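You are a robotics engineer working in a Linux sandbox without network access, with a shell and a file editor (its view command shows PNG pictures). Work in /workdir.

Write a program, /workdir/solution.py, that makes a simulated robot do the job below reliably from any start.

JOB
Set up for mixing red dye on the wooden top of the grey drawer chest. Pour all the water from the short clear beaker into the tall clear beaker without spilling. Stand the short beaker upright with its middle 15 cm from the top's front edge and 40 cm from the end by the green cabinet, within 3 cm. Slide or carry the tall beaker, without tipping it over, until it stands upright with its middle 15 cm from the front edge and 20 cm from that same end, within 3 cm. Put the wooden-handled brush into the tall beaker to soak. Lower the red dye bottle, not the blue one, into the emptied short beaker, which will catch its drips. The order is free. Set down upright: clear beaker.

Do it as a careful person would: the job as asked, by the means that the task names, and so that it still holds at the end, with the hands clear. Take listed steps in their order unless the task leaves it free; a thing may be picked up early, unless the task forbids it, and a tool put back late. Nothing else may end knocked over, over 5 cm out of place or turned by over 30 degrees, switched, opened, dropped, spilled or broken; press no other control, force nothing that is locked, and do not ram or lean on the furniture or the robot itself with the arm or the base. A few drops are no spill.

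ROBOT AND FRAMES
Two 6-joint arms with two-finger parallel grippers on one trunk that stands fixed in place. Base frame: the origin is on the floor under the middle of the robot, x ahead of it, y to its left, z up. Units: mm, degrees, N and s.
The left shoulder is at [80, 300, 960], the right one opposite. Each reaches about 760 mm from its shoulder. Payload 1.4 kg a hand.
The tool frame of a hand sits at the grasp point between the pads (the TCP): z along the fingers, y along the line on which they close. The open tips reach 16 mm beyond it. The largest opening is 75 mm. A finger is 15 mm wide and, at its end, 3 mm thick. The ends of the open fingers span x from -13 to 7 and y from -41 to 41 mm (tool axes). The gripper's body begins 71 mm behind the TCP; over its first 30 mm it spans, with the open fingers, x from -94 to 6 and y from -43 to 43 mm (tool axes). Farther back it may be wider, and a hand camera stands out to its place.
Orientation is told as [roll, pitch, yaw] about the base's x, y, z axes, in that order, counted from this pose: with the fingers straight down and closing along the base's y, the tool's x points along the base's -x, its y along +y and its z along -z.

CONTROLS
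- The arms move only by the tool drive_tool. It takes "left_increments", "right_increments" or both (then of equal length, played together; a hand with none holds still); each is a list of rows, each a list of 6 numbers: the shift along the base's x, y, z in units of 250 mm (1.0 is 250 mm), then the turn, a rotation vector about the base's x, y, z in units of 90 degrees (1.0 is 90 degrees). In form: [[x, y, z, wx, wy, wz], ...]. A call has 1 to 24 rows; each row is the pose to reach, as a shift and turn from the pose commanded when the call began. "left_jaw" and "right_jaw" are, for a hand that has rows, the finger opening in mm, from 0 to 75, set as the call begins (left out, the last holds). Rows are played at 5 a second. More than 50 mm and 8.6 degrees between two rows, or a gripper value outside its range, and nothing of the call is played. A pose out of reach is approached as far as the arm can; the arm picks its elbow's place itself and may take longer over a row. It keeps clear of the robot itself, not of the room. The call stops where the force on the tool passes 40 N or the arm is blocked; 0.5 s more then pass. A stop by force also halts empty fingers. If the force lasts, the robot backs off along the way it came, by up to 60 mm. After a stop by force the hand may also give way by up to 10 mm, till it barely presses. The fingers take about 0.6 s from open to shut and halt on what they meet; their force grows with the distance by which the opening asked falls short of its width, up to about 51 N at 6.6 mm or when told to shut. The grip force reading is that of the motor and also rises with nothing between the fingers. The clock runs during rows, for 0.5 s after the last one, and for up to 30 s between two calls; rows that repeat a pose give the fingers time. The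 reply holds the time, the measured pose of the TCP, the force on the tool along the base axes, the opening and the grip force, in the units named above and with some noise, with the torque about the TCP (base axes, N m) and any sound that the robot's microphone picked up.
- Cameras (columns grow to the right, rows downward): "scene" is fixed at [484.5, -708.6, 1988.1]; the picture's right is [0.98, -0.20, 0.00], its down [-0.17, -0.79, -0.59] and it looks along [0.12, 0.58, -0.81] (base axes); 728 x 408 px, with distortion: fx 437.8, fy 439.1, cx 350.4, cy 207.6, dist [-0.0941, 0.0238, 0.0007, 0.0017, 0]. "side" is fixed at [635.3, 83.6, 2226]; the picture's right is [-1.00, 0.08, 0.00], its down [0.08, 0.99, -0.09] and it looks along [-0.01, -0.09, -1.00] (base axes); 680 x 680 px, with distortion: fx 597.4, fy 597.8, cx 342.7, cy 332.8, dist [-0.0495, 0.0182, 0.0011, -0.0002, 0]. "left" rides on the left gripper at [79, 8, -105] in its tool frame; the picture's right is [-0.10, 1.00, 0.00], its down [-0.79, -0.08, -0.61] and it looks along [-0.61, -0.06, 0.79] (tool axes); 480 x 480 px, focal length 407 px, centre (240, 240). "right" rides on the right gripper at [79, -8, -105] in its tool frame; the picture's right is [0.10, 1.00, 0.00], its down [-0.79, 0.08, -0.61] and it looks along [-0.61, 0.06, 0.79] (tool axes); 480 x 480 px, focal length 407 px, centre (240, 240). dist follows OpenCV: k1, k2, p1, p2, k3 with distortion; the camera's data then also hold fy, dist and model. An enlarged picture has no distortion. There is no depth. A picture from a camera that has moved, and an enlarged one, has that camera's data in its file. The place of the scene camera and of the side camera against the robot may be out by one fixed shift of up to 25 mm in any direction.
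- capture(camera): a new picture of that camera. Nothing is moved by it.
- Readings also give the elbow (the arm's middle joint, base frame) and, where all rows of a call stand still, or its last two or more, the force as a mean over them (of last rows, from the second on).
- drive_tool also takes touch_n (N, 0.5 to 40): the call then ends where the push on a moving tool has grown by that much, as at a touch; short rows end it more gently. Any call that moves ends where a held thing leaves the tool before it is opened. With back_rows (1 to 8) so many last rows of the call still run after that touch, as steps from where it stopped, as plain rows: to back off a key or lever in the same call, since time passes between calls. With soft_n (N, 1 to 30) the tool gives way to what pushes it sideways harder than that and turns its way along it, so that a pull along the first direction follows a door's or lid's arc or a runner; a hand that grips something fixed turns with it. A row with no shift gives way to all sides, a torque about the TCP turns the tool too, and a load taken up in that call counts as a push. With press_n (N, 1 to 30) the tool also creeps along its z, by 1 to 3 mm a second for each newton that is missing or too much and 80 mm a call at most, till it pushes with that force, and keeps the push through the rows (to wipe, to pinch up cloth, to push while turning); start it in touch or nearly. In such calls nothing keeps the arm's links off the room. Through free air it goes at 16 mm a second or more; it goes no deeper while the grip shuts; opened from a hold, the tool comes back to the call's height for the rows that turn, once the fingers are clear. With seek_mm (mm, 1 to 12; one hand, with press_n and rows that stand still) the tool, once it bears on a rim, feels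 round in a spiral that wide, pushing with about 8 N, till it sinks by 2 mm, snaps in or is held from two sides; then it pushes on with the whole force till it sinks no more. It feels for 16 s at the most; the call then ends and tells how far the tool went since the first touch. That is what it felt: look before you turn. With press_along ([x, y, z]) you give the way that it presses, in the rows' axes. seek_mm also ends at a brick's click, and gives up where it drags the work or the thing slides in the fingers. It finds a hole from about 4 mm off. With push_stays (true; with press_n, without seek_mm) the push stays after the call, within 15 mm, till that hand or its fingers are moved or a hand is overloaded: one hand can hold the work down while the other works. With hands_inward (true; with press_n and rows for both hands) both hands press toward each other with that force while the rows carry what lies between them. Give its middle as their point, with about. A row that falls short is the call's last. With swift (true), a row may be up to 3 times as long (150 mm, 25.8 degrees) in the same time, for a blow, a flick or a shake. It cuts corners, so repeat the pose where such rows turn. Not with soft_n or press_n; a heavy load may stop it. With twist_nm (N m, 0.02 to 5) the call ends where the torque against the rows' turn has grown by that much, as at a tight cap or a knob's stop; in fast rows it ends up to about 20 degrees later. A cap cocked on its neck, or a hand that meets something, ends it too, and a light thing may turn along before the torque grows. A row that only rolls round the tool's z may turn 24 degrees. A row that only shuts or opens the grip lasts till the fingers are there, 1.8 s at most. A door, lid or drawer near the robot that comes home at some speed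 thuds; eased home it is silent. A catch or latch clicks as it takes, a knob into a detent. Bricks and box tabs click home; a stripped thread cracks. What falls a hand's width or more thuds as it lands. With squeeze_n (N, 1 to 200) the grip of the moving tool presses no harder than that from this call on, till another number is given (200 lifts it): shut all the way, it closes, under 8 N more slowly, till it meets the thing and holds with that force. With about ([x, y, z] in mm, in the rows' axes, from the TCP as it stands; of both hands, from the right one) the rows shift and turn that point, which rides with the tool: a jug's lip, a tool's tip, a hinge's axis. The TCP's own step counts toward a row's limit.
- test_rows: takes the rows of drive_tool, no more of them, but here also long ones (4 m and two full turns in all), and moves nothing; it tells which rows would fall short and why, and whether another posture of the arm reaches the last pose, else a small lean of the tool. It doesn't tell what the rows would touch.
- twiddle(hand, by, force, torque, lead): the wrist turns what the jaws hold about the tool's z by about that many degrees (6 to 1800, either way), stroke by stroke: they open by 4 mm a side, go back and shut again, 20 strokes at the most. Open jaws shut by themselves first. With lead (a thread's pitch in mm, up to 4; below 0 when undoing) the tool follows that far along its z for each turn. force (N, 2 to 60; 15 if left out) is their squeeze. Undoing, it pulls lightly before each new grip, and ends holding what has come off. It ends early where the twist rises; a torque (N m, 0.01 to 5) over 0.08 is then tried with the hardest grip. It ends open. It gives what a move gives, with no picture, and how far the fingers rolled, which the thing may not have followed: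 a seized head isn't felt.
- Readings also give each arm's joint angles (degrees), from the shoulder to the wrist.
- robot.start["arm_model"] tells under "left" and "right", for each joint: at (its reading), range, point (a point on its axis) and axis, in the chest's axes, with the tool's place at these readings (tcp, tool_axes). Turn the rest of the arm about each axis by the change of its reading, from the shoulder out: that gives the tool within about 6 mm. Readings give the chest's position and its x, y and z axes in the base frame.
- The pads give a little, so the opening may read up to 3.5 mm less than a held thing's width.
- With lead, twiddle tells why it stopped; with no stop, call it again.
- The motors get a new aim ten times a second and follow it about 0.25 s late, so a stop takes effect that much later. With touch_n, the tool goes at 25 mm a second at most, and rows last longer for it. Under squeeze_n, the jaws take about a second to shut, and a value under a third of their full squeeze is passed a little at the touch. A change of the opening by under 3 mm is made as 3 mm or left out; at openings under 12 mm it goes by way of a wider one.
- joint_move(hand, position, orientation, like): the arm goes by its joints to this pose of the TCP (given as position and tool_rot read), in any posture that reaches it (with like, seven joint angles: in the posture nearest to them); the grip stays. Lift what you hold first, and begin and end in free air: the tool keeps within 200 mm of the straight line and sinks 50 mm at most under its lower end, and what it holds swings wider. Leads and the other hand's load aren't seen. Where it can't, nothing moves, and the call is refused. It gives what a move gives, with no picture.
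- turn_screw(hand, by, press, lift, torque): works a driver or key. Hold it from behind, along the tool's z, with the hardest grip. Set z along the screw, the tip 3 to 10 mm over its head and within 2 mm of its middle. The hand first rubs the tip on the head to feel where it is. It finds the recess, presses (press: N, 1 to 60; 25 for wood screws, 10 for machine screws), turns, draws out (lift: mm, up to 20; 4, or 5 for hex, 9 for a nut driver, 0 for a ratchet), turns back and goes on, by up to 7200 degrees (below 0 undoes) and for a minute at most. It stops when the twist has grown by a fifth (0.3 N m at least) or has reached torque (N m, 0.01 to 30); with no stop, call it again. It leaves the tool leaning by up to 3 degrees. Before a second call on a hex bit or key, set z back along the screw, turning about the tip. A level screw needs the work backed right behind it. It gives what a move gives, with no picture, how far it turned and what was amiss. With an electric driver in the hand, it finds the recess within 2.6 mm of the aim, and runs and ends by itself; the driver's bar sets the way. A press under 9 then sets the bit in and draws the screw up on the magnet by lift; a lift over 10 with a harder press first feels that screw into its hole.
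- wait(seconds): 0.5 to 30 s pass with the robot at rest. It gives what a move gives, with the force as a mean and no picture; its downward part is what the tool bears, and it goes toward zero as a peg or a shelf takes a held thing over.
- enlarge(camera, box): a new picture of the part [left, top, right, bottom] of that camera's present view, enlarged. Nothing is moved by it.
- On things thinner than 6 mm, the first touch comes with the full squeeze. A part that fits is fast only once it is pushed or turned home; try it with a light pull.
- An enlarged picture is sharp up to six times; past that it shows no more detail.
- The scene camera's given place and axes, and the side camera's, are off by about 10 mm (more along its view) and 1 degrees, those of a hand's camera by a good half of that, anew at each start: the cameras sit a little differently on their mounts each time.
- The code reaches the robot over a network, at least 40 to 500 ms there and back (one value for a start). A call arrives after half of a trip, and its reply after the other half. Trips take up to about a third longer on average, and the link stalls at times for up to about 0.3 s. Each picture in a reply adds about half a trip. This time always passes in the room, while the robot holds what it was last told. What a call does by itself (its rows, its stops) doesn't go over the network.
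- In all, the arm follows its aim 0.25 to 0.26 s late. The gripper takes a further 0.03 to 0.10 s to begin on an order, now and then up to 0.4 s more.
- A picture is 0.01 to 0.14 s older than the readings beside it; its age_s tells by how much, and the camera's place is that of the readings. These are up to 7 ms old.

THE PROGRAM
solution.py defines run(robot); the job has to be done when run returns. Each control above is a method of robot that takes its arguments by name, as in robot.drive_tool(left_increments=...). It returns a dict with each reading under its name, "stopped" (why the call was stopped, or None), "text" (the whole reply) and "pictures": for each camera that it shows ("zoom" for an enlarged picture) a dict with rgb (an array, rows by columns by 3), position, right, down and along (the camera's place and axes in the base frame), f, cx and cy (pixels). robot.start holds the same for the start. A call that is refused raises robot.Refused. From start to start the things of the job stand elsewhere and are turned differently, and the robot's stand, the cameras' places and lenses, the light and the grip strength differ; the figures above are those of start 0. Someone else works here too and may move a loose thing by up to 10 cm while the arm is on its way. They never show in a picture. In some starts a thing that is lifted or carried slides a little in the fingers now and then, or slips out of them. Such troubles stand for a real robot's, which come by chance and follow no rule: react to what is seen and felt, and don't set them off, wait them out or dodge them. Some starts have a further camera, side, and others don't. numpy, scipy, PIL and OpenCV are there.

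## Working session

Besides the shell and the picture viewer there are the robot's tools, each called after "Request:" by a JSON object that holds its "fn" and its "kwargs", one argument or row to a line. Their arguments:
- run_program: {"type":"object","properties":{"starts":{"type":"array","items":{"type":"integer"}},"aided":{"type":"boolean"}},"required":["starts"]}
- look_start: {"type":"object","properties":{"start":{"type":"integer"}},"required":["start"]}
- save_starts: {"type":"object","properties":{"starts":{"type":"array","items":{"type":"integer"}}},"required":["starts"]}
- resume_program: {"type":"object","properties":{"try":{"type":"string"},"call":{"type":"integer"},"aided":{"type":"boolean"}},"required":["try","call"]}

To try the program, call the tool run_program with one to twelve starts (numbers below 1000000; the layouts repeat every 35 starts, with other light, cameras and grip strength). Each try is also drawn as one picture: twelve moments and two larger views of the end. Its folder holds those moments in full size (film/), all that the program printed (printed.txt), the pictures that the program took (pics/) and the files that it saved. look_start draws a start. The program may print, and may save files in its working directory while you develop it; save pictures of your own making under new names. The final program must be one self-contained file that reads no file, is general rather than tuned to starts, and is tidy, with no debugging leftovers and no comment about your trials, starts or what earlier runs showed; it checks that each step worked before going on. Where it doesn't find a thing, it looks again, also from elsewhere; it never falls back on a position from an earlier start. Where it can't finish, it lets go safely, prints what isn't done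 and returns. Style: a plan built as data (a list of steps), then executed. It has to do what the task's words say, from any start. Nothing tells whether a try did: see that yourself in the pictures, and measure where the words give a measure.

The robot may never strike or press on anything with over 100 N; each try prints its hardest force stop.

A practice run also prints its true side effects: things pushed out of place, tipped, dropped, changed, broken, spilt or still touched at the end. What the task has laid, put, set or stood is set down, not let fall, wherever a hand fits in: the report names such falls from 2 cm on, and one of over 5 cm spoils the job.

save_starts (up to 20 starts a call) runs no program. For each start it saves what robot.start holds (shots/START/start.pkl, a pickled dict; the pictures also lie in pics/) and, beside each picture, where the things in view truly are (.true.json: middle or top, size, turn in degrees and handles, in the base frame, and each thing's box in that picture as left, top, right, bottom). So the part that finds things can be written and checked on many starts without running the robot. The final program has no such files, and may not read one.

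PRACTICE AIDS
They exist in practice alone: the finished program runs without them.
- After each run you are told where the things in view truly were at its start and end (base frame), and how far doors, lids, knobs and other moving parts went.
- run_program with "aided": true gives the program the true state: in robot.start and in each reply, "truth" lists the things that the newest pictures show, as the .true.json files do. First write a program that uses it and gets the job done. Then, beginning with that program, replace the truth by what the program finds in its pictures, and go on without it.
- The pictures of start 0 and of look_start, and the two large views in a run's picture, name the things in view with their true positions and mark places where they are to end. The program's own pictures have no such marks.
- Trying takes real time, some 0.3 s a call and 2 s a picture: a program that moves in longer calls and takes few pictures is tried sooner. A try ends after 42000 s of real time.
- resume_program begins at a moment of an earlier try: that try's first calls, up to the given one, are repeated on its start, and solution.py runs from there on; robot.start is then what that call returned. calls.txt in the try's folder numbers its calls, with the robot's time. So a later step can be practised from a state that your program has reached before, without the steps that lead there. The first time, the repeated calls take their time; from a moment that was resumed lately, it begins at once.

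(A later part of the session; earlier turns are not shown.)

```bash
cd /workdir; cat src/10_geom.py src/20_plan.py
```

```text
"""Set up for mixing red dye on the drawer chest.

Both beakers are wider than the jaws, so they are pinched by the wall; the bottle is
taken by its cap and the brush by the end of its handle. The fixed cameras find the top
and the things on it, a hand's camera guides each grip. Units are mm and degrees; a pose
is a 4 x 4 matrix in the base frame.
"""
import re
from contextlib import suppress
from copy import copy
from dataclasses import dataclass, replace

import cv2
import numpy as np
from scipy.spatial.transform import Rotation

# ---------------------------------------------------------------------------- the job

# The top's frame starts at its front corner by the green cabinet: x runs along the
# front edge and y towards the wall.
TOP_HEIGHT = 920.0
TOP_SIZE = (1060.0, 640.0)
TOP_THICKNESS = 20.0
TALL, SHORT, RED, BLUE, BRUSH = ("tall beaker", "short beaker", "red bottle", "blue bottle",
                                 "brush")
BEAKERS = (TALL, SHORT)
GOALS = {TALL: (200.0, 150.0), SHORT: (400.0, 150.0)}
GOAL_TOLERANCE, GOAL_TOLERANCE_IN_USE = 19.0, 26.0
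CONTAINERS = {RED: SHORT, BRUSH: TALL}
FLOOR_THICKNESS = 4.0

# A thing's frame starts at the middle of its foot (the brush's: of its bristles' end),
# with z along its axis. Profiles list (z, radius).
BOTTLE_PROFILE = ((0, 25.5), (90, 25.5), (108, 11), (114, 11), (114.1, 13), (130, 13))
PROFILES = {
    TALL: ((0, 42.5), (150, 50)),
    SHORT: ((0, 34), (100, 40)),
    RED: BOTTLE_PROFILE,
    BLUE: BOTTLE_PROFILE,
    BRUSH: ((0, 14), (58, 14), (58.1, 8.5), (183, 8.5), (188, 4)),
}
HEIGHT = {name: profile[-1][0] for name, profile in PROFILES.items()}
LYING_AXIS_HEIGHT = {BRUSH: 8.0, RED: 25.5}

# --------------------------------------------------------------------------- geometry

UP = np.array([0.0, 0.0, 1.0])
FINGERS_DOWN = np.diag([-1.0, 1.0, -1.0, 1.0])


def shift(x, y, z):
    """Translation(s); the arguments broadcast."""
    offset = np.stack(np.broadcast_arrays(x, y, z), -1)
    pose = np.broadcast_to(np.eye(4), offset.shape[:-1] + (4, 4)).copy()
    pose[..., :3, 3] = offset
    return pose


def turn(axis, degrees):
    """Rotation(s) about the axis 'x', 'y' or 'z'."""
    i, j = {"x": (1, 2), "y": (2, 0), "z": (0, 1)}[axis]
    angle = np.radians(degrees)
    pose = np.broadcast_to(np.eye(4), np.shape(angle) + (4, 4)).copy()
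    pose[..., i, i] = pose[..., j, j] = np.cos(angle)
    pose[..., j, i] = np.sin(angle)
    pose[..., i, j] = -np.sin(angle)
    return pose


def moved(pose, offset, spin=(0.0, 0.0, 0.0)):
    """The pose shifted, and turned about its own origin, in base axes."""
    result = pose.copy()
    result[:3, :3] = Rotation.from_rotvec(spin, degrees=True).as_matrix() @ pose[:3, :3]
    result[:3, 3] += offset
    return result


def difference(start, end):
    """The shift and the rotation vector that lead from one pose to another."""
    spin = Rotation.from_matrix(end[:3, :3] @ start[:3, :3].T).as_rotvec(degrees=True)
    return end[:3, 3] - start[:3, 3], spin


def between(start, end, step, turn_step):
    """Evenly spaced poses after start, up to and including end."""
    offset, spin = difference(start, end)
    count = int(max(np.linalg.norm(offset) / step, np.linalg.norm(spin) / turn_step)) + 1
    share = np.arange(1, count + 1)[:, None] / count
    poses = shift(*(start[:3, 3] + share * offset).T)
    poses[:, :3, :3] = (Rotation.from_rotvec(share * spin, degrees=True).as_matrix()
                        @ start[:3, :3])
    return poses


def along(waypoints, step, turn_step):
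    return np.concatenate([between(a, b, step, turn_step)
                           for a, b in zip(waypoints, waypoints[1:])])


def transform(pose, points):
    """Points (n, 3) under a pose or a stack of poses."""
    return (np.asarray(points, float) @ np.swapaxes(pose[..., :3, :3], -1, -2)
            + pose[..., None, :3, 3])


def inverse(pose):
    return np.linalg.inv(pose)


def unit(vectors):
    return vectors / np.maximum(np.linalg.norm(vectors, axis=-1, keepdims=True), 1e-9)


def limited(vector, most):
    return vector * most / max(np.linalg.norm(vector), most)


def ramp(value, low, high):
    return np.clip((value - low) / (high - low), 0, 1)


def heading(vector):
    return np.degrees(np.arctan2(vector[1], vector[0]))


def lean(pose):
    """The angle between a thing's axis and the vertical."""
    return np.degrees(np.arccos(np.clip(pose[2, 2], -1, 1)))


def untwisted(pose, like):
    """A round thing's pose, spun about its own axis to agree best with another."""
    return pose @ turn("z", heading(pose[:3, :3].T @ like[:3, 0]))


def apart(a, b):
    """The level distance between the origins of two poses."""
    return np.linalg.norm(a[:2, 3] - b[:2, 3])


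def lying(name, direction):
    """A thing flat on the ground, its axis pointing that way from its foot at the origin."""
    return shift(0.0, 0.0, LYING_AXIS_HEIGHT[name]) @ turn("z", direction) @ turn("y", 90.0)


def mixes(*ranges):
    """All mixes of one value from each range, as one row for each range."""
    return np.reshape(np.meshgrid(*ranges), (len(ranges), -1)).astype(float)


def circle(radius, z, count):
    angle = np.arange(count) * 2 * np.pi / count
    return np.stack([radius * np.cos(angle), radius * np.sin(angle), np.full(count, z)], 1)


def radius_at(name, z):
    return np.interp(z, *np.transpose(PROFILES[name]))


# ------------------------------------------------------------------ reach and clearance

SHOULDERS = {"left": np.array([60.0, 300.0, 960.0]), "right": np.array([60.0, -300.0, 960.0])}
UPPER_ARM, FOREARM, FOREARM_SET, SHOULDER_OFFSET, WRIST_LINK = 264.0, 252.2, 13.75, 20.0, 74.0
TCP_FROM_WRIST = np.array([44.0, 0.0, 166.3])

# In the tool frame: the hand's camera, and a line of sight that passes the fingertips.
HAND_CAMERA = np.array([79.0, 0.0, -105.0])
HAND_SIGHT = np.array([-0.39, 0.0, 0.92])

REST = {side: shift(285.0, shoulder[1], 1020.0) @ turn("y", -50.0) @ FINGERS_DOWN
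        for side, shoulder in SHOULDERS.items()}


def posture(side, tools):
    """For tool poses (n, 4, 4): the degrees left to the nearest joint limit, and the
    places of the elbow and of the forearm's end."""
    wrist = tools[:, :3, 3] - tools[:, :3, :3] @ TCP_FROM_WRIST - SHOULDERS[side]
    outward = unit(wrist * [1, 1, 0])
    normal = np.cross(UP, outward)
    tool_x, tool_z = tools[:, :3, 0], tools[:, :3, 2]
    pitch = np.arctan2((tool_z * outward).sum(1), tool_z[:, 2]) % (2 * np.pi)
    link = outward * np.sin(pitch)[:, None] + UP * np.cos(pitch)[:, None]
    forearm_end = wrist - WRIST_LINK * link
    out, up = (forearm_end * outward).sum(1) - SHOULDER_OFFSET, forearm_end[:, 2]
    span = np.hypot(out, up)
    bend = np.arccos(np.clip((span ** 2 - UPPER_ARM ** 2 - FOREARM ** 2)
                             / (2 * UPPER_ARM * FOREARM), -1, 1))
    lift = np.arctan2(out, up) - np.arctan2(FOREARM * np.sin(bend),
                                            UPPER_ARM + FOREARM * np.cos(bend))
    swing = np.arcsin(np.clip((tool_z * normal).sum(1), -1, 1))
    roll = np.arccos(np.clip((np.cross(normal, link) * tool_x).sum(1), -1, 1))
    camera = transform(tools, [HAND_CAMERA])[:, 0] - SHOULDERS[side]
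    slack = np.min([
        np.linalg.norm(np.maximum(camera, (-np.inf, -np.inf, 0)), axis=1) - 105,
        100 - np.abs(np.degrees(np.arctan2(wrist[:, 1], wrist[:, 0]))),
        np.degrees(lift) + 70,
        170 - FOREARM_SET - np.degrees(bend),
        (UPPER_ARM + FOREARM - span) / 2,
        88 - np.abs(np.degrees(pitch - lift - bend) - FOREARM_SET),
        75 - np.abs(np.degrees(swing)),
        118 - np.degrees(roll),
    ], axis=0)
    elbow = (outward * (SHOULDER_OFFSET + UPPER_ARM * np.sin(lift))[:, None]
             + UP * UPPER_ARM * np.cos(lift)[:, None])
    return slack, elbow + SHOULDERS[side], forearm_end + SHOULDERS[side]


def finger_spheres(jaw):
    """Rows of (x, y, z, radius) in the tool frame."""
    one = ((-1, 2, 10, 6), (-2, 3, -6, 8), (-5, 8, -28, 12), (-9, 12, -54, 16),
           (-32, 8, -44, 15), (-58, 8, -62, 14))
    return np.array([(x, sign * (jaw / 2 + y), z, r) for x, y, z, r in one for sign in (-1, 1)])


HAND_SPHERES = np.array(
    [(x, y, -90, 21) for x in (-14, -44, -74) for y in (-27, 0, 27)]
    + [(-44, 0, -125, 36), (-44, 0, -166, 40), (10, 0, -125, 10), (35, 0, -120, 10),
       (58, 0, -115, 12), (84, 0, -112, 22)], float)


def thing_spheres(name):
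    levels = np.linspace(0, HEIGHT[name], int(HEIGHT[name] / 30) + 2)
    rings = np.concatenate([circle(radius_at(name, z), z, 12) for z in levels])
    return np.column_stack([rings, np.zeros(len(rings))])


def distance_to(name, pose, points):
    """The distance of points from a thing, taken as solid; negative inside."""
    local = (points - pose[:3, 3]) @ pose[:3, :3]
    z = local[..., 2]
    side = np.hypot(local[..., 0], local[..., 1]) - radius_at(name, z)
    end = np.maximum(z - HEIGHT[name], -z)
    return (np.hypot(np.maximum(side, 0), np.maximum(end, 0))
            + np.minimum(np.maximum(side, end), 0))


def arm_spheres(side, tool, jaw):
    """Spheres that fill a whole arm, as rows of (x, y, z, radius) in the base frame."""
    _, (elbow,), (forearm_end,) = posture(side, tool[None])
    links = np.concatenate([np.linspace(SHOULDERS[side], elbow, 7),
                            np.linspace(elbow, forearm_end, 7)])
    hand = np.concatenate([HAND_SPHERES, finger_spheres(jaw)])
    hand[:, :3] = transform(tool, hand[:, :3])
    return np.concatenate([hand, np.column_stack([links, np.full(len(links), 42.0)])])


@dataclass
class Scene:
    """What is known: the top's pose, the poses of the things on it, whether the water is
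    poured, by how much more than usual all these places may be off, and the ways that
    came to nothing."""
    top: np.ndarray
    things: dict
    poured: bool = False
    doubt: float = 0.0
    failures: tuple = ()

    def spot(self, x, y):
        """An upright pose on the top."""
        return shift(x, y, self.top[2, 3])

    def goal(self, name):
        """Where a thing is to end."""
        if name in CONTAINERS:
            return shift(*self.things[CONTAINERS[name]][:3, 3] + FLOOR_THICKNESS * UP)
        return self.top @ shift(*GOALS[name], 0.0)

    def container_of(self, name):
        container = CONTAINERS.get(name)
        if {name, container} <= set(self.things) and lean(self.things[name]) < 45:
            if apart(self.things[name], self.things[container]) < radius_at(container, 0):
                return container
        return None

    def contents(self, name):
        return [other for other in self.things if name and self.container_of(other) == name]

    def is_filled(self, name):
        return name == (TALL if self.poured else SHORT)

    def is_placed(self, name):
        """Whether a beaker stands at its goal. One in use isn't moved again for a little."""
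        in_use = self.is_filled(name) or self.contents(name)
        tolerance = GOAL_TOLERANCE_IN_USE if in_use else GOAL_TOLERANCE
        return name in self.things and apart(self.things[name], self.goal(name)) < tolerance

    def with_thing(self, name, pose):
        """The scene with a thing elsewhere, along with what stands in it."""
        carried = {other: moved(self.things[other], (pose - self.things[name])[:3, 3])
                   for other in self.contents(name)}
        return replace(self, things={**self.things, **carried, name: pose})

    def without(self, name):
        gone = [name, *self.contents(name)]
        return replace(self, things={n: pose for n, pose in self.things.items() if n not in gone})

    def shifted(self, change):
        return replace(self, top=change @ self.top,
                       things={name: change @ pose for name, pose in self.things.items()})

    def gap(self, side, points, radii, floor=True):
        """The least gap from spheres (n, k) to the things, the wall, the cabinet, the
        other hand at rest and, if asked, the top."""
        local = (points - self.top[:3, 3]) @ self.top[:3, :3]
        other = REST["right" if side == "left" else "left"][:3, 3] - (90, 0, 0)
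        gaps = [TOP_SIZE[1] - local[..., 1],
                np.maximum(local[..., 0] + 270, 130 - local[..., 1]),
                np.linalg.norm((points - other)[..., :2], axis=-1) - 120]
        gaps += [distance_to(name, pose, points) for name, pose in self.things.items()]
        if self.contents(TALL):  # the handle may lean out over any part of the rim
            gaps.append(distance_to(TALL, moved(self.things[TALL], 30 * UP), points))
        if floor:
            gaps.append(local[..., 2] + self.doubt)
        return (np.min(gaps, axis=0) - radii).min(axis=1)


# --------------------------------------------------------------------------- planning

IMPOSSIBLE, EASY_COST, STEP_COST = 1e4, 18.0, 12.0
JAW = {TALL: 40.0, SHORT: 38.0, RED: 56.0, BRUSH: 44.0}
BRUSH_GRIP = 167.0
CARRY_HEIGHT = {TALL: 15.0, SHORT: 13.0, RED: 18.0, BRUSH: 25.0}
FALL_COST = {TALL: 1.5, SHORT: 1.5, RED: 0.8, BRUSH: 0.3}
SPINS = np.arange(0.0, 360.0, 10.0)
LEANS = np.array([0.0, -4.0, 4.0, -8.0, 8.0, -12.0, 12.0])
LEAN_COSTS = LEANS ** 2 / 3
LOOK_AT = {TALL: 125.0, SHORT: 75.0, RED: 100.0, BRUSH: 60.0}

# The short beaker's tilt, and how far its lip then lies inside and above the tall rim.
POUR_CURVE = np.array([(0, -24, 38), (15, -4, 49), (30, 16, 58), (45, 28, 52), (60, 32, 40),
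                       (75, 34, 31), (90, 36, 27), (104, 38, 30)], float)


def strain(side, scene, tools, jaw, target=None, load=None, on_top=False):
    """A cost for each tool pose, rising as the joint limits or obstacles come near.

    The fingers may touch the target. load is (name, its pose in the tool frame). With
    on_top the fingers and the load may touch the top as well.
    """
    shape = tools.shape[:-2]
    tools = tools.reshape(-1, 4, 4)
    slack, elbow, forearm_end = posture(side, tools)
    cost = np.full(len(tools), IMPOSSIBLE)
    reached = slack > 0.5
    if not reached.any():
        return cost.reshape(shape)
    tools, elbow, forearm_end = tools[reached], elbow[reached], forearm_end[reached]
    share = np.linspace(0, 1, 5)[None, :, None]
    forearm = elbow[:, None] * share + forearm_end[:, None] * (1 - share)
    free = finger_spheres(jaw)
    if load:
        carried = thing_spheres(load[0])
        carried[:, :3] = transform(load[1], carried[:, :3])
        free = np.concatenate([free, carried])
    gap = np.min([
        scene.gap(side, forearm, 42.0),
        scene.gap(side, transform(tools, HAND_SPHERES[:, :3]), HAND_SPHERES[:, 3]),
        scene.without(target).gap(side, transform(tools, free[:, :3]), free[:, 3], not on_top),
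    ], axis=0)
    cost[reached] = np.where(gap < 3, IMPOSSIBLE,
                             (np.maximum(28 + scene.doubt - gap, 0) / 5) ** 2
                             + (np.maximum(8 - slack[reached], 0) / 1.5) ** 2)
    return cost.reshape(shape)


def grips(name, container, filled):
    """The ways to hold a thing, filled with water or not, that goes into this container or
    into none: tool poses in its frame, and a cost for each."""
    if name in BEAKERS:
        pitch, hand = mixes([*range(25, 70, 3), *range(70, 79, 2)], (-1, 1))
        # A long, level finger would wedge the curved wall out of the pinch. At the edge of
        # reach the wall is pinched short of its side, which swings the beaker nearer.
        length = np.interp(pitch, (30, 45, 60), (46, 39, 33))
        depth = length / 2 * np.cos(np.radians(pitch)) + np.interp(pitch, (46, 64), (0, 4))
        early = np.interp(pitch, (70, 78), (0, 20))
        wall = np.sqrt((radius_at(name, HEIGHT[name] - depth) - 3) ** 2 - early ** 2)
        tools = (shift(-9 - early, hand * wall, HEIGHT[name] - depth) @ turn("x", -3.0 * hand)
                 @ turn("y", -pitch) @ FINGERS_DOWN @ shift(-7.0, 0.0, length / 2 - 16))
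        shallow = np.maximum(pitch - (53 if filled else 61), 0) / 2
        return tools, (1 + filled) * (np.maximum(pitch - 38, 0) / 8) ** 2 + shallow ** 2
    if name == BRUSH:
        pitch, height, flip = mixes(np.arange(55, 116, 5), [BRUSH_GRIP], [0])
        if not container:
            pitch, height, flip = mixes((60, 75, 90, 105, 120), (80, 115, 150), (0, 180))
        tools = (shift(0.0, 0.0, height) @ turn("y", -pitch) @ FINGERS_DOWN
                 @ shift(0.0, 0.0, -7.0) @ turn("z", flip))
        return tools, ((pitch - 82) / 15) ** 2
    pitch = np.arange(30.0, 96, 5)
    tools = (shift(0.0, 0.0, HEIGHT[name] - 8.5) @ turn("y", -pitch) @ FINGERS_DOWN
             @ shift(1.0, 0.0, -4.0))
    return tools, ((pitch - 50) / 20) ** 2


def hovering(name, things, grip):
    """The tool poses from which a grip is closed in on, and to which it is left."""
    if name in BEAKERS:
        return things @ shift(-8.0, 0.0, 12 - 44 * grip[..., 2, 2]) @ grip
    if name == BRUSH:
        return shift(0.0, 0.0, 12.0) @ things @ grip @ shift(0.0, 0.0, -30.0)
    return things @ shift(-30.0, 0.0, 6.0) @ grip


def lookout(side, scene, name, grip):
    """A tool pose like the grip, from which the hand's camera has the thing in full view."""
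    pitch = lean(grip @ FINGERS_DOWN)
    spin, nod, distance = mixes(range(-40, 41, 20), range(-10, 31, 10), range(175, 266, 30))
    aim = transform(scene.things[name], [(0, 0, LOOK_AT[name])])[0]
    tools = turn("z", spin) @ moved(grip, -grip[:3, 3]) @ turn("y", nod)
    tools = shift(*aim) @ tools @ shift(*-(HAND_CAMERA + distance[:, None] * HAND_SIGHT).T)
    cost = (strain(side, scene, tools, JAW[name]) + (spin / 18) ** 2 + ((distance - 235) / 30) ** 2
            + (nod / 14) ** 2 + (np.maximum(pitch - nod - 52, 0) / 8) ** 2)
    return tools[np.argmin(cost)]


def pouring(tall, facing, hand, tilts):
    """The short beaker's poses at these tilts. It is held on the side `hand` (+1: its
    y side), and its x axis keeps the direction `facing`."""
    inside, above = (np.interp(tilts, POUR_CURVE[:, 0], POUR_CURVE[:, k]) for k in (1, 2))
    lip = shift(0.0, hand * (radius_at(TALL, HEIGHT[TALL]) - inside), HEIGHT[TALL] + above)
    from_lip = shift(0.0, hand * radius_at(SHORT, HEIGHT[SHORT]), -HEIGHT[SHORT])
    return shift(*tall[:3, 3]) @ turn("z", facing) @ lip @ turn("x", hand * tilts) @ from_lip


def awkwardness(side, things):
    """A small cost for reaching round a thing instead of straight at it."""
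    outward = unit((things[..., :3, 3] - SHOULDERS[side]) * [1, 1, 0])
    return 6 * (1 - (outward * things[..., :3, 0]).sum(-1))


def attitudes(name, pose):
    """A thing's pose spun about its own axis, which changes nothing but where a grip
    comes from, and a cost for each spin."""
    if lean(pose) > 45:
        roll = np.arange(-20.0, 21, 5)
        return pose @ turn("z", roll), (roll / 7) ** 2
    return pose @ turn("z", SPINS), np.zeros(len(SPINS))


def lift_height(name, container):
    return CARRY_HEIGHT[name] + (HEIGHT[container] - FLOOR_THICKNESS if container else 0)


def grip_costs(side, scene, name, tools, place, container):
    """The costs (spins, grips) of taking a thing from a place or of putting it there, and
    the thing's pose for each spin."""
    poses, spin_cost = attitudes(name, place)
    things = poses[:, None]
    path = np.stack([things @ tools, hovering(name, things, tools),
                     shift(0.0, 0.0, lift_height(name, container)) @ things @ tools])
    cost = strain(side, scene.with_thing(name, place), path, JAW[name], container or name,
                  on_top=True).max(0)
    return cost + spin_cost[:, None] + (lean(place) < 45) * awkwardness(side, things), poses


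def pour_costs(side, scene, tools):
    """The costs (facings, grips) of emptying the held short beaker into the tall one, which
    is best done from the side on which it stood."""
    cost = np.empty((len(SPINS), len(tools)))
    others, tall = scene.without(SHORT), scene.things[TALL]
    near_side = unit((scene.things[SHORT] - tall)[:2, 3])
    for k, grip in enumerate(tools):
        things = pouring(tall, SPINS[:, None], np.sign(grip[1, 3]), POUR_CURVE[:, 0])
        cost[:, k] = (strain(side, others, things @ grip, 10.0, TALL, (SHORT, inverse(grip))).max(1)
                      + awkwardness(side, things[:, 0])
                      + 7 * (1 - unit((things[:, 0] - tall)[:, :2, 3]) @ near_side))
    return cost


@dataclass
class Step:
    """Take a thing, empty it on the way if so told, and put it at its goal or, with aside,
    at that pose in the top's frame."""
    name: str
    pour: bool = False
    aside: np.ndarray = None

    @property
    def container(self):
        return CONTAINERS.get(self.name) if self.aside is None else None

    def place(self, scene):
        return scene.goal(self.name) if self.aside is None else scene.top @ self.aside

    def outcome(self, scene):
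        return replace(scene.with_thing(self.name, self.place(scene)),
                       poured=scene.poured or self.pour)

    def __str__(self):
        if self.aside is not None:
            return f"set the {self.name} aside"
        if self.container:
            return f"put the {self.name} into the {self.container}"
        return self.pour * "pour the water and " + f"stand the {self.name} at its place"


@dataclass
class Way:
    """How a step is done: the arm, the grip, and the thing's pose spun to suit it."""
    cost: float
    side: str = None
    grip: np.ndarray = None
    source: np.ndarray = None


def open_steps(scene):
    """The steps of the job that are still to do."""
    done = {TALL: scene.is_placed(TALL), SHORT: scene.is_placed(SHORT) and scene.poured,
            RED: scene.is_placed(SHORT) and scene.container_of(RED),
            BRUSH: scene.container_of(BRUSH)}
    return [Step(name, pour=name == SHORT and not scene.poured) for name in done if not done[name]]


def is_ready(scene, step):
    """Whether all that must come before a step is done, and its place is free."""
    if step.name not in scene.things or step.pour and TALL not in scene.things:
        return False
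    if step.container:
        return scene.poured and scene.is_placed(step.container)
    if step.name == SHORT and scene.contents(SHORT):
        return False
    body = transform(step.place(scene), thing_spheres(step.name)[:, :3])
    return all(distance_to(name, pose, body).min() > 10
               for name, pose in scene.without(step.name).things.items())


def likeness(poses, other):
    """1 for equal poses, falling off as they differ by 30 mm or 12 degrees."""
    change = poses - other
    return np.exp(-(change[..., :3, 3] ** 2).sum(-1) / 30 ** 2
                  - (change[..., :3, :3] ** 2).sum((-1, -2)) / (2 * np.radians(12) ** 2))


def choose_way(scene, step, sides=tuple(SHOULDERS)):
    """The way with the least strain. It leaves room for the load to turn in the fingers,
    and keeps away from grips that came to nothing."""
    name, best = step.name, Way(IMPOSSIBLE)
    if not is_ready(scene, step):
        return best
    filled = scene.is_filled(name)
    tools, grip_cost = grips(name, step.container, filled)
    neighbours = likeness(tools, tools[:, None]) ** 2
    for side in sides:
        put = grip_costs(side, scene, name, tools, step.place(scene), step.container)[0].min(0)
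        if put.min() >= best.cost:
            continue
        pick, sources = grip_costs(side, scene, name, tools, scene.things[name],
                                   scene.container_of(name))
        pick += sum(6 * likeness(sources[:, None] @ tools, way.source @ way.grip)
                    + 4 * likeness(tools, way.grip) for way in scene.failures if way.side == side)
        cost = STEP_COST + 5 * (filled and not step.pour) + grip_cost + pick.min(0)
        if step.pour:
            hopeful = (neighbours * (cost + put < best.cost)).max(1) > 0.3
            put[hopeful] += pour_costs(side, scene, tools[hopeful]).min(0)
        cost += put + (neighbours * np.minimum(put, 6)).max(1)
        k = np.argmin(cost)
        if cost[k] < best.cost:
            best = Way(cost[k], side, tools[k], sources[np.argmin(pick[:, k])])
    return best


def best_order(scene):
    """The cheapest order of the open steps, with its cost. Steps that can't be done are
    left out, at a high cost."""
    todo = open_steps(scene)
    orders = [(IMPOSSIBLE * len(todo), [])]
    for step in todo:
        cost = choose_way(scene, step).cost
        if cost < IMPOSSIBLE:
            later_cost, later = best_order(step.outcome(scene))
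            orders.append((cost + later_cost, [step, *later]))
    return min(orders, key=lambda order: order[0])


def free_spots(scene, name):
    """Poses in the top's frame where a thing is in nobody's way."""
    rests = [np.eye(4)]
    if name == BRUSH:
        rests = [lying(name, direction) @ shift(0.0, 0.0, -HEIGHT[name] / 2)
                 for direction in (25.0, 155.0)]
    taken = list(scene.without(name).things.items())
    if name in CONTAINERS:
        taken += [(other, scene.goal(other)) for other in GOALS]
    spacing = 45 if name in BEAKERS else 65
    spots = [shift(x, y, 0.0) @ rest for x in np.arange(85.0, 950, spacing)
             for y in np.arange(90.0, 420, spacing) for rest in rests]
    body = thing_spheres(name)[:, :3]
    return [spot for spot in spots if transform(spot, body)[:, :2].min() > 30
            and min(apart(scene.top @ spot, shift(*point)) for point in SHOULDERS.values()) < 600
            and all(distance_to(other, pose, transform(scene.top @ spot, body)).min() > 35
                    for other, pose in taken)]


def aside_steps(scene, name):
    """The most promising steps that set a thing aside, for the other arm or for later."""
    later = scene
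    if name in CONTAINERS:
        later = scene.with_thing(TALL, scene.goal(TALL)).with_thing(SHORT, scene.goal(SHORT))
    rated = []
    for spot in free_spots(scene, name):
        step = Step(name, aside=spot)
        cost = choose_way(scene, step).cost
        if cost < IMPOSSIBLE:
            rated.append((cost + choose_way(step.outcome(later), Step(name)).cost, cost, step))
    chosen = []
    for _, cost, step in sorted(rated, key=lambda entry: entry[0]):
        if all(apart(step.aside, other.aside) > 100 for _, other in chosen):
            chosen.append((cost, step))
    return chosen[:5 if name in BEAKERS else 3]


def make_plan(scene):
    """The list of steps that does the rest of the job with the least strain."""
    opening, scene = [], replace(scene, doubt=0.0)
    cost, steps = best_order(scene)
    while cost > EASY_COST * len(steps) and len(opening) < 3:
        trials = [(aside_cost, aside, *best_order(aside.outcome(scene)))
                  for name in JAW if name in scene.things
                  for aside_cost, aside in aside_steps(scene, name)]
        better = [trial for trial in trials if trial[0] + trial[2] < cost]
        if not better:
            break
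        _, aside, cost, steps = min(better, key=lambda trial: trial[0] + trial[2])
        opening.append(aside)
        scene = aside.outcome(scene)
    return opening + steps
```

```bash
cd /workdir; cat src/25_route.py src/30_view.py
```

```text
def route(side, scene, start, end, jaw, load=None):
    """Waypoints from start to end that keep clear of everything, or None.

    Plain ways are tried along with random detours. A load is carried just above the top
    as far as may be, so that it can't fall far, and a beaker turns about the vertical only.
    """
    def clearance(tools):
        points = transform(tools @ load[1], thing_spheres(load[0])[:, :3])
        return points[..., 2].min(-1) - scene.top[2, 3]

    def strain_at(tools):
        return strain(side, scene, tools, jaw, load=load, on_top=bool(load))

    def cost_of(waypoints):
        tools = along(waypoints, 14.0, 7.0)
        cost, fall = strain_at(tools), 0.0
        cost[:3 * cramped[0]] = cost[::-1][:3 * cramped[1]] = 0
        if load:
            heights, low = clearance(tools), CARRY_HEIGHT[load[0]]
            cost += IMPOSSIBLE * (heights < min(clearance(start), heights[-1], low) - 3)
            fall = FALL_COST[load[0]] * np.interp(heights - low, (3, 30, 90), (0, 1, 1.5))
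        return cost.max() + (0.3 * cost + 0.25 + fall).sum() + 0.5 * len(waypoints)

    def part_way(share):
        offset, spin = difference(start, end)
        return moved(start, share * offset, share * spin)

    def at_height(pose, z):
        return moved(pose, UP * (z - pose[2, 3]))

    def varied(pose, offset, spin):
        pose = moved(pose, offset, spin * (UP if load and load[0] in BEAKERS else 1))
        if load and clearance(pose) < 60:
            return moved(pose, UP * (CARRY_HEIGHT[load[0]] - clearance(pose)))
        return pose

    def detour(share):
        pose = part_way(share)
        spin = random.normal(0, (8, 8, 17)) - pose[:3, 1] * random.normal(10, 15)
        return varied(pose, random.normal((-25, 0, 35), (80, 80, 60)), spin)

    random = np.random.default_rng(0)
    cramped = strain_at(np.stack([start, end])) >= IMPOSSIBLE
    long_way_round = moved(part_way(0.5), np.zeros(3), 180 * UP)
    stepped = [[start, at_height(pose, start[2, 3]), at_height(pose, end[2, 3]), end]
               for pose in map(part_way, np.linspace(0.1, 0.9, 9))]
    raised = [[start, *(at_height(pose, max(z, pose[2, 3])) for pose in through), end]
              for through in ([start, end], [start, long_way_round, end])
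              for z in range(990, 1280, 30)]
    best = min([start, end], [start, at_height(start, end[2, 3]), end],
               [start, at_height(end, start[2, 3]), end], *stepped, *raised, key=cost_of)
    least = cost_of(best)
    for attempt in range(1500):
        if attempt > 400 and least < IMPOSSIBLE:
            break
        way = list(best)
        k = random.integers(1, len(way))
        if attempt % 3 == 0:
            way[1:-1] = map(detour, np.sort(random.uniform(0, 1, random.integers(1, 4))))
        elif attempt % 3 == 1 or k == len(way) - 1:
            middle = moved(way[k - 1], *np.multiply(difference(way[k - 1], way[k]), 0.5))
            way.insert(k, varied(middle, random.normal(0, 45, 3), random.normal(0, 8, 3)))
        else:
            way[k] = varied(way[k], random.normal(0, 20, 3), random.normal(0, 5, 3))
        cost = cost_of(way)
        if cost < least:
            best, least = way, cost
    return best if least < IMPOSSIBLE else None


# ------------------------------------------------------------------------------ seeing

FINGER_OUTLINE = ((-28, 37.6, -13), (-6, 37.4, 14.5), (4, 37.7, 15.8), (6.3, 39.9, 16),
                  (7, 44.3, -13.2), (7.8, 52.7, -35.2))
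PLAIN, COOL, WARM, WOODEN, REDDISH, BLUISH, YELLOW, DARK = range(8)

# The tint in which a thing's outline stands out from its ground: (up to z, tint).
TINTS = {
    TALL: ((150, COOL),),
    SHORT: ((100, COOL),),
    RED: ((110, REDDISH), (130, DARK)),
    BLUE: ((110, BLUISH), (130, DARK)),
    BRUSH: ((33, YELLOW), (58, COOL), (188, PLAIN)),
}

# The coloured part by which a lying thing is spotted: its tint, and its way to the middle.
MARKS = {BRUSH: (YELLOW, 77.0), RED: (REDDISH, -25.0)}


def blurred(image, sigma):
    return cv2.GaussianBlur(image, (0, 0), sigma)


def camera_pose(picture):
    pose = np.eye(4)
    pose[:3] = np.column_stack([picture[key] for key in ("right", "down", "along", "position")])
    return pose


def lens(picture):
    """The camera matrix and the distortion, as OpenCV takes them."""
    matrix = np.array([[picture["f"], 0, picture["cx"]],
                       [0, picture.get("fy", picture["f"]), picture["cy"]], [0, 0, 1]])
    return matrix, np.array(picture.get("dist", np.zeros(5)), float)


class View:
    """A picture without distortion, with its camera's pose, its edges and its tints."""

    def __init__(self, picture):
        self.f, self.centre = picture["f"], np.array([picture["cx"], picture["cy"]])
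        self.pose = camera_pose(picture)
        rgb = np.asarray(picture["rgb"], np.float32)
        if "dist" in picture:
            rgb = cv2.undistort(rgb, *lens(picture), None, lens({**picture, "fy": self.f})[0])
        red, green, blue = cv2.split(np.log(blurred(rgb, 1.0) + 14))
        light, warmth = (red + green + blue) / 3, red - blue
        redness = ramp(red - green, 0.55, 0.95) - ramp(-warmth, -0.05, 0.3)
        self.tints = np.dstack([0 * light, -7 * warmth, 7 * warmth, 3 * ramp(warmth, 0.3, 0.7),
                                3 * redness, -3 * redness, 3 * ramp(green - blue, 0.6, 0.95),
                                -3 * light])
        self.edges = self.thin_edges([light, warmth, green - (red + blue) / 2])
        self.cover = np.full(light.shape, np.inf, np.float32)
        self.levels = {}

    @staticmethod
    def thin_edges(channels):
        """Edges one pixel wide, each as its strength times the cosine and the sine of
        twice its normal's angle."""
        slope = sum((cv2.Sobel(c, -1, 1, 0) + 1j * cv2.Sobel(c, -1, 0, 1)) ** 2 for c in channels)
        energy, angle = np.abs(slope), np.angle(slope) / 2
        rows, columns = np.indices(energy.shape, dtype=np.float32)
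        beside = [cv2.remap(energy, columns + s * np.cos(angle), rows + s * np.sin(angle),
                            cv2.INTER_LINEAR) for s in (-1, 1)]
        grain = np.clip(6 * np.median(energy), 0.02, 0.1)
        edges = (energy >= np.maximum(*beside)) * slope / (energy + grain)
        return np.dstack([edges.real, edges.imag]).astype(np.float32)

    def level(self, blur):
        """The edges and the tints, blurred by about that many pixels."""
        blur = 2 ** (np.round(2 * np.log2(np.clip(blur, 1, 24))) / 2)
        if blur not in self.levels:
            edges = 4 * blur * (blurred(self.edges, blur) - blurred(self.edges, 3 * blur))
            self.levels[blur] = edges, blurred(self.tints, 0.6 * blur), blur
        return self.levels[blur]

    def pixels(self, points):
        """The pixels and the depths of points in the base frame."""
        local = (points - self.pose[:3, 3]) @ self.pose[:3, :3]
        depth = np.maximum(local[..., 2], 1.0)
        return self.f * local[..., :2] / depth[..., None] + self.centre, depth

    @staticmethod
    def sample(image, pixels, *channel):
        column, row = (np.clip(pixels[..., k] + 0.5, 0, image.shape[1 - k] - 1).astype(np.intp)
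                       for k in (0, 1))
        return image[(row, column, *channel)]

    def hide(self, spheres):
        """Note spheres, as rows of (x, y, z, radius), that hide what lies behind them."""
        pixels, depths = self.pixels(spheres[:, :3])
        for k in np.argsort(-depths):
            if depths[k] > 2 * spheres[k, 3]:
                cv2.circle(self.cover, pixels[k].round().astype(int).tolist(),
                           int(self.f * spheres[k, 3] / depths[k]), float(depths[k]), -1)

    def without(self, things):
        """This view with these things blanked out, so that nothing else is taken for them."""
        view = copy(self)
        view.cover = self.cover.copy()
        for name, pose in things.items():
            pixels, depths = self.pixels(transform(pose, thing_spheres(name)[:, :3]))
            if depths.min() > 30:
                hull = cv2.convexHull(pixels.round().astype(np.int32))
                cv2.fillConvexPoly(view.cover, hull, 0)
                cv2.polylines(view.cover, [hull], True, 0, int(7 * self.f / depths.mean()) + 1)
        return view

    def evidence(self, shape, poses, blur):
        """For each pose of a shape: how well the picture matches the part of its outline
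        that is in sight, and which share of the outline that is. blur is in mm."""
        eye = np.einsum("nij,ni->nj", poses[:, :3, :3], self.pose[:3, 3] - poses[:, :3, 3])
        middle, reach, inner, shown, tint = shape.outline(eye)
        pixels, depth = self.pixels(transform(poses, middle))
        tangent = self.pixels(transform(poses, middle + reach))[0] - pixels
        weight = shown * np.linalg.norm(tangent, axis=-1) * depth
        normal = unit(tangent[..., ::-1] * [1, -1])
        inward = self.pixels(transform(poses, inner))[0] - pixels
        normal *= np.sign((inward * normal).sum(-1, keepdims=True))
        edges, tints, blur = self.level(blur * self.f / np.median(depth[:, 0]))
        edge = cv2.remap(edges, pixels.astype(np.float32), None, cv2.INTER_LINEAR)
        edge = (edge[..., 0] * (normal[..., 0] ** 2 - normal[..., 1] ** 2)
                + edge[..., 1] * 2 * normal[..., 0] * normal[..., 1])
        step = normal * (1.5 + blur)
        outside, *insides = (self.sample(tints, pixels + way, tint)
                             for way in (-step, step, step + shape.solid * inward))
        contrast = np.tanh(np.array(insides) - outside).mean(0)
        size = np.array(self.cover.shape[::-1])
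        seen = weight * ((np.abs(pixels - size / 2) < size / 2 - 3).all(-1)
                         & (depth < self.sample(self.cover, pixels)))
        count = 1 + (tint != PLAIN)
        in_sight = (seen * count).sum(1) + 1e-9
        match = (seen * (np.tanh(1.3 * edge) + contrast)).sum(1) / in_sight
        return match, in_sight / ((weight * count).sum(1) + 1e-9)


class Lathe:
    """The outline of a thing that is round about its z axis, or that much flatter along x."""
    solid = 0.5

    def __init__(self, profile, tints, clear=False, flatness=1.0):
        low, high = profile[0][0], profile[-1][0]
        corners = np.array([(low, 0), *profile, (high, 0)], float)
        self.middle, self.clear, self.scale = UP * (low + high) / 2, clear, (flatness, 1, 1)
        faces = np.diff(corners, axis=0)
        normals = unit(faces[:, ::-1] * [-1, 1])
        self.sides = np.array([(*(corner + face * (k + 0.5) / count), *(face / count), *normal)
                               for corner, face, normal in zip(corners, faces, normals)
                               for count in [int(np.ceil(face[0] / 12 - 0.1))]
                               for k in range(count)]).T
        self.rings = np.array([(*corner, 2 * np.pi * k / count, 2 * np.pi / count, *below, *above)
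                               for corner, below, above in zip(corners[1:], normals, normals[1:])
                               for count in [int(corner[1] / 2) + 4] for k in range(count)]).T
        heights = np.concatenate([self.sides[0], self.sides[0], self.rings[0]])
        limits, tints = np.transpose(tints)
        self.tint = tints[np.searchsorted(limits, heights)]
        self.inner = np.outer(np.clip(heights, low + 6, high - 6), UP)

    @staticmethod
    def around(z, radius, angle):
        return np.stack(np.broadcast_arrays(radius * np.cos(angle), radius * np.sin(angle), z), -1)

    def outline(self, eye):
        """As seen from each eye point: the middles of short lines, their lengths as vectors,
        points on their inner sides, how well they show, and the tint inside them."""
        x, y, height = (eye / self.scale).T[..., None]
        distance, bearing = np.hypot(x, y) + 1e-6, np.arctan2(y, x)
        z, radius, rise, widening, up, out = self.sides
        cosine = (radius - (height - z) * up / out) / distance
        grazing = np.arccos(np.clip(cosine, -1, 1))
        parts = [(self.around(z, radius, angle), self.around(rise, widening, angle),
                  np.abs(cosine) < 1, True) for angle in (bearing - grazing, bearing + grazing)]
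        z, radius, angle, arc, *normals = self.rings
        below, above = (up * (height - z) + out * (distance * np.cos(angle) - radius) > 0
                        for up, out in (normals[:2], normals[2:]))
        parts.append((self.around(z, radius, bearing + angle),
                      self.around(0, radius * arc, bearing + angle + np.pi / 2),
                      (below != above) | self.clear, below != above))
        middle, reach, shown = (np.concatenate([part[k] for part in parts], 1) for k in range(3))
        outer = np.concatenate([np.broadcast_to(part[3], part[2].shape) for part in parts], 1)
        return (middle * self.scale, reach * self.scale, self.inner,
                shown * np.where(self.tint == PLAIN, 0.4, 1.0), np.where(outer, self.tint, PLAIN))


class Brush:
    """The outline of a flat head on a round handle."""
    solid = Lathe.solid
    middle = UP * HEIGHT[BRUSH] / 2
    parts = (Lathe(PROFILES[BRUSH][:2], TINTS[BRUSH], flatness=0.5),
             Lathe(PROFILES[BRUSH][2:], TINTS[BRUSH]))

    def outline(self, eye):
        pairs = zip(*(part.outline(eye) for part in self.parts))
        return [np.concatenate(pair, axis) for pair, axis in zip(pairs, (1, 1, 0, 1, 1))]


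def dashes(corners, spacing):
    """The middles of short lines along these corners, and their lengths as vectors."""
    corners = np.asarray(corners, float)
    return np.swapaxes([(start + (end - start) * (k + 0.5) / count, (end - start) / count)
                        for start, end in zip(corners, corners[1:])
                        for count in [int(np.linalg.norm(end - start) / spacing) + 1]
                        for k in range(count)], 0, 1)


class Slab:
    """The outline of the wooden top."""
    solid = 0.02

    def __init__(self):
        self.corners = np.array([(0, 0, 0), (1, 0, 0), (1, 1, 0), (0, 1, 0), (0, 0, 0)]) * (*TOP_SIZE, 0)
        self.middle = self.corners[2] / 2
        self.lines, self.reach = dashes(self.corners, 40.0)

    def outline(self, eye):
        side_shows = ((eye[:, None] - self.lines) * np.cross(self.reach, UP)).sum(-1) > 0
        lines = self.lines - TOP_THICKNESS * side_shows[..., None] * UP
        return lines, self.reach, self.middle[None], 1.0, np.full(len(self.lines), WOODEN)


class Fingers:
    """The outline of the wide open fingers in the tool frame, as the hand's camera sees it."""
    solid = 0.3
    middle = HAND_CAMERA

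    def __init__(self):
        lines, reach = dashes(FINGER_OUTLINE, 3.0)
        inner = (lines + np.mean(FINGER_OUTLINE, 0)) / 2
        self.parts = [np.concatenate([part, part * [1, -1, 1]]) for part in (lines, reach, inner)]

    def outline(self, eye):
        return *self.parts, 1.0, np.full(len(self.parts[0]), DARK)


SHAPES = {name: Brush() if name == BRUSH else Lathe(PROFILES[name], TINTS[name], name in BEAKERS)
          for name in PROFILES}
HANDLE = Lathe(((95, 8.5), (188, 8.5)), ((188, WARM),))
SLAB, FINGERS = Slab(), Fingers()


@dataclass
class Sighting:
    pose: np.ndarray
    match: float
    in_sight: float


def fit(views, shape, guess, spread, blur, seeds=None, pivot=None):
    """The pose near the guess in which a shape explains the views best.

    spread holds how far the guess may be off: three shifts and three turns in the frame
    pivot, or else in base axes about the shape's middle. The search begins at the seeds
    (such changes), if given, and under that much blur, which is then taken away by stages.
    """
    spread = np.asarray(spread, float)
    pivot = shift(*transform(guess, [shape.middle])[0]) if pivot is None else pivot
    lever = np.linalg.norm(shape.middle) * np.pi / 180
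    worth = 60 / np.clip(sum(view.evidence(shape, guess[None], blur)[1] for view in views), 0.1, 1)
    random = np.random.default_rng(0)

    def poses_of(changes):
        poses = shift(*changes[:, :3].T)
        poses[:, :3, :3] = Rotation.from_rotvec(changes[:, 3:], degrees=True).as_matrix()
        return pivot @ poses @ (inverse(pivot) @ guess)

    def merit(changes):
        poses = poses_of(changes)
        looks = (view.evidence(shape, poses, blur) for view in views)
        return (worth * sum((match - 0.2) * share for match, share in looks)
                - 0.5 * ((changes / np.maximum(spread, 1e-6)) ** 2).sum(1))

    changes = random.normal(0, 1, (2500, 6)) * spread if seeds is None else seeds
    while True:
        merits = np.concatenate([merit(changes[k:k + 2500]) for k in range(0, len(changes), 2500)])
        best = changes[np.argsort(-merits)[:30]]
        if blur < 0.5:
            break
        blur *= 0.78
        parent, a, b = best[random.integers(0, len(best), (3, 300))]
        jitter = np.minimum(0.7 * blur / np.repeat((1, lever), 3), 0.5 * spread)
        changes = np.concatenate([best, parent + 0.6 * (a - b) * random.random((300, 1))
                                  + jitter * random.normal(0, 1, (300, 6))])
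    pose = poses_of(best[:1])
    match, share = np.concatenate([view.evidence(shape, pose, 1.5) for view in views], 1)
    return Sighting(pose[0], match @ share / (share.sum() + 1e-9), share.sum())


def grid(*ranges):
    """Changes for fit: all mixes of these shifts along x and y and turns about z."""
    x, y, spin = mixes(*ranges)
    return np.column_stack([x, y, 0 * x, 0 * x, 0 * x, spin])


def find_top(view):
    """The top's pose as a fixed camera sees it, wherever it stands before the robot."""
    ahead = shift(600.0, 0.0, TOP_HEIGHT) @ turn("z", -90.0) @ shift(*-SLAB.middle)
    seeds = grid(np.arange(-350, 351, 50), np.arange(-750, 751, 50), np.arange(-63, 64, 7))
    rough = fit([view], SLAB, ahead, (500, 800, 45, 1.3, 1.3, 60), 40.0, seeds)
    return fit([view], SLAB, rough.pose, (25, 25, 25, 1.3, 1.3, 1.5), 14.0)


def levelling(view, top):
    """The change to a camera's pose that brings the top it sees level and to its height."""
    eye = shift(*view.pose[:3, 3])
    spin = np.degrees(np.cross(top[:3, 2], UP))
    change = moved(eye, np.zeros(3), spin) @ inverse(eye)
    return shift(0.0, 0.0, TOP_HEIGHT - (change @ top)[2, 3]) @ change


def search(views, scene, name, upright):
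    """Look for a thing all over the top, but rather near where it was last seen."""
    spots = transform(scene.top, grid(np.arange(-40, TOP_SIZE[0], 12),
                                      np.arange(-40, TOP_SIZE[1], 12), [0])[:, :3])
    x, y, _ = scene.things.get(name, scene.top)[:3, 3]
    guess, spins = scene.spot(x, y), np.zeros(len(spots))
    if not upright:
        tint, to_middle = MARKS[name]
        marked = sum(view.sample(view.level(2)[1], view.pixels(spots + 12 * UP)[0], tint)
                     for view in views)
        guess, spins = guess @ lying(name, 0.0), np.tile(np.arange(-180.0, 180, 6), 60)
        spots = (np.repeat(spots[np.argsort(-marked)[:60]], 60, axis=0)
                 + to_middle * turn("z", spins)[:, :3, 0])
    middle = transform(guess, [SHAPES[name].middle])[0]
    seeds = np.column_stack([(spots - middle)[:, :2], np.zeros((len(spots), 3)), spins])
    far = 250.0 if name in scene.things else 5000.0
    return fit(views, SHAPES[name], guess, (far, far, 0, 0, 0, 0 if upright else 1000), 6.0, seeds)


def find_handle(views, tall):
    """The brush's handle in the tall beaker's mouth, leaning any way."""
    tilt, way = mixes(range(0, 33, 2), np.radians(range(0, 360, 6)))
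    direction = np.column_stack([np.cos(way), np.sin(way), 0 * way])
    slid = np.interp(tilt, (14, 30), (0, -36))[:, None]
    seeds = np.hstack([slid * direction, tilt[:, None] * np.cross(UP, direction)])
    upright = shift(*tall[:3, 3] + FLOOR_THICKNESS * UP)
    return fit(views, HANDLE, upright, (25, 25, 2, 25, 25, 0), 3.0, seeds, upright)


class Eyes:
    """The cameras, with what has been learnt about how they really sit."""

    def __init__(self, robot, arms):
        self.robot, self.arms = robot, arms
        self.pictures = robot.start["pictures"]
        self.corrections = {}
        self.mounts = {side: inverse(arm.pose) @ camera_pose(self.pictures[side])
                       for side, arm in arms.items()}

    def hand_view(self, arm):
        view = View(self.robot.capture(camera=arm.side)["pictures"][arm.side])
        view.pose = arm.pose @ self.mounts[arm.side]
        fingers = finger_spheres(arm.width)
        view.hide(np.column_stack([transform(arm.pose, fingers[:, :3]), fingers[:, 3]]))
        return view

    def finger_view(self, arm):
        """A hand camera's view in the tool frame, with the fingers not masked."""
        view = View(self.robot.capture(camera=arm.side)["pictures"][arm.side])
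        view.pose = self.mounts[arm.side]
        return view

    def tie_to_fingers(self, arm, views):
        """Correct a hand camera's mount by where it sees the open fingers."""
        fingers = fit(views, FINGERS, np.eye(4), (5, 4, 7, 0.4, 0.4, 0.4), 3.0)
        if fingers.match > 0.4:
            self.mounts[arm.side] = inverse(fingers.pose) @ self.mounts[arm.side]

    def hide_arms(self, view):
        view.hide(np.concatenate([arm_spheres(side, arm.pose, arm.width)
                                  for side, arm in self.arms.items()]))
        return view

    def tie_to_top(self):
        """Correct the fixed cameras by where they see the top. Gives its pose, or None."""
        sightings = []
        for camera in sorted({"scene", "side"} & set(self.pictures)):
            view = self.hide_arms(View(self.robot.capture(camera=camera)["pictures"][camera]))
            top = find_top(view)
            if top.match > 0.62 and top.in_sight > 0.45:
                sightings.append((top.match, camera, top.pose, levelling(view, top.pose) @ top.pose))
        if not sightings:
            return None
        *_, surest = max(sightings)
        agreeing = [sighting for sighting in sightings if apart(sighting[3], surest) < 80]
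        mean = np.mean([level for *_, level in agreeing], axis=0)
        top = shift(*mean[:2, 3], TOP_HEIGHT) @ turn("z", heading(mean[:, 0]))
        self.corrections = {camera: top @ inverse(pose) for _, camera, pose, _ in agreeing}
        return top

    def fixed_views(self, points):
        """Pictures of these points from the fixed cameras, enlarged as far as they fit."""
        views = []
        for camera, correction in self.corrections.items():
            picture = self.pictures[camera]
            local = transform(inverse(correction @ camera_pose(picture)), points)
            pixels = cv2.projectPoints(local, np.zeros(3), np.zeros(3), *lens(picture))[0][:, 0]
            low, high = np.clip([pixels.min(0), pixels.max(0)], 0, picture["rgb"].shape[1::-1])
            if (high - low).min() > 30:
                reply = self.robot.enlarge(camera=camera, box=[int(x) for x in (*low, *high)])
                view = View(reply["pictures"]["zoom"])
                view.pose = correction @ view.pose
                views.append(self.hide_arms(view))
        return views

    def shift_all(self, change):
        self.corrections = {camera: change @ correction
                            for camera, correction in self.corrections.items()}
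```

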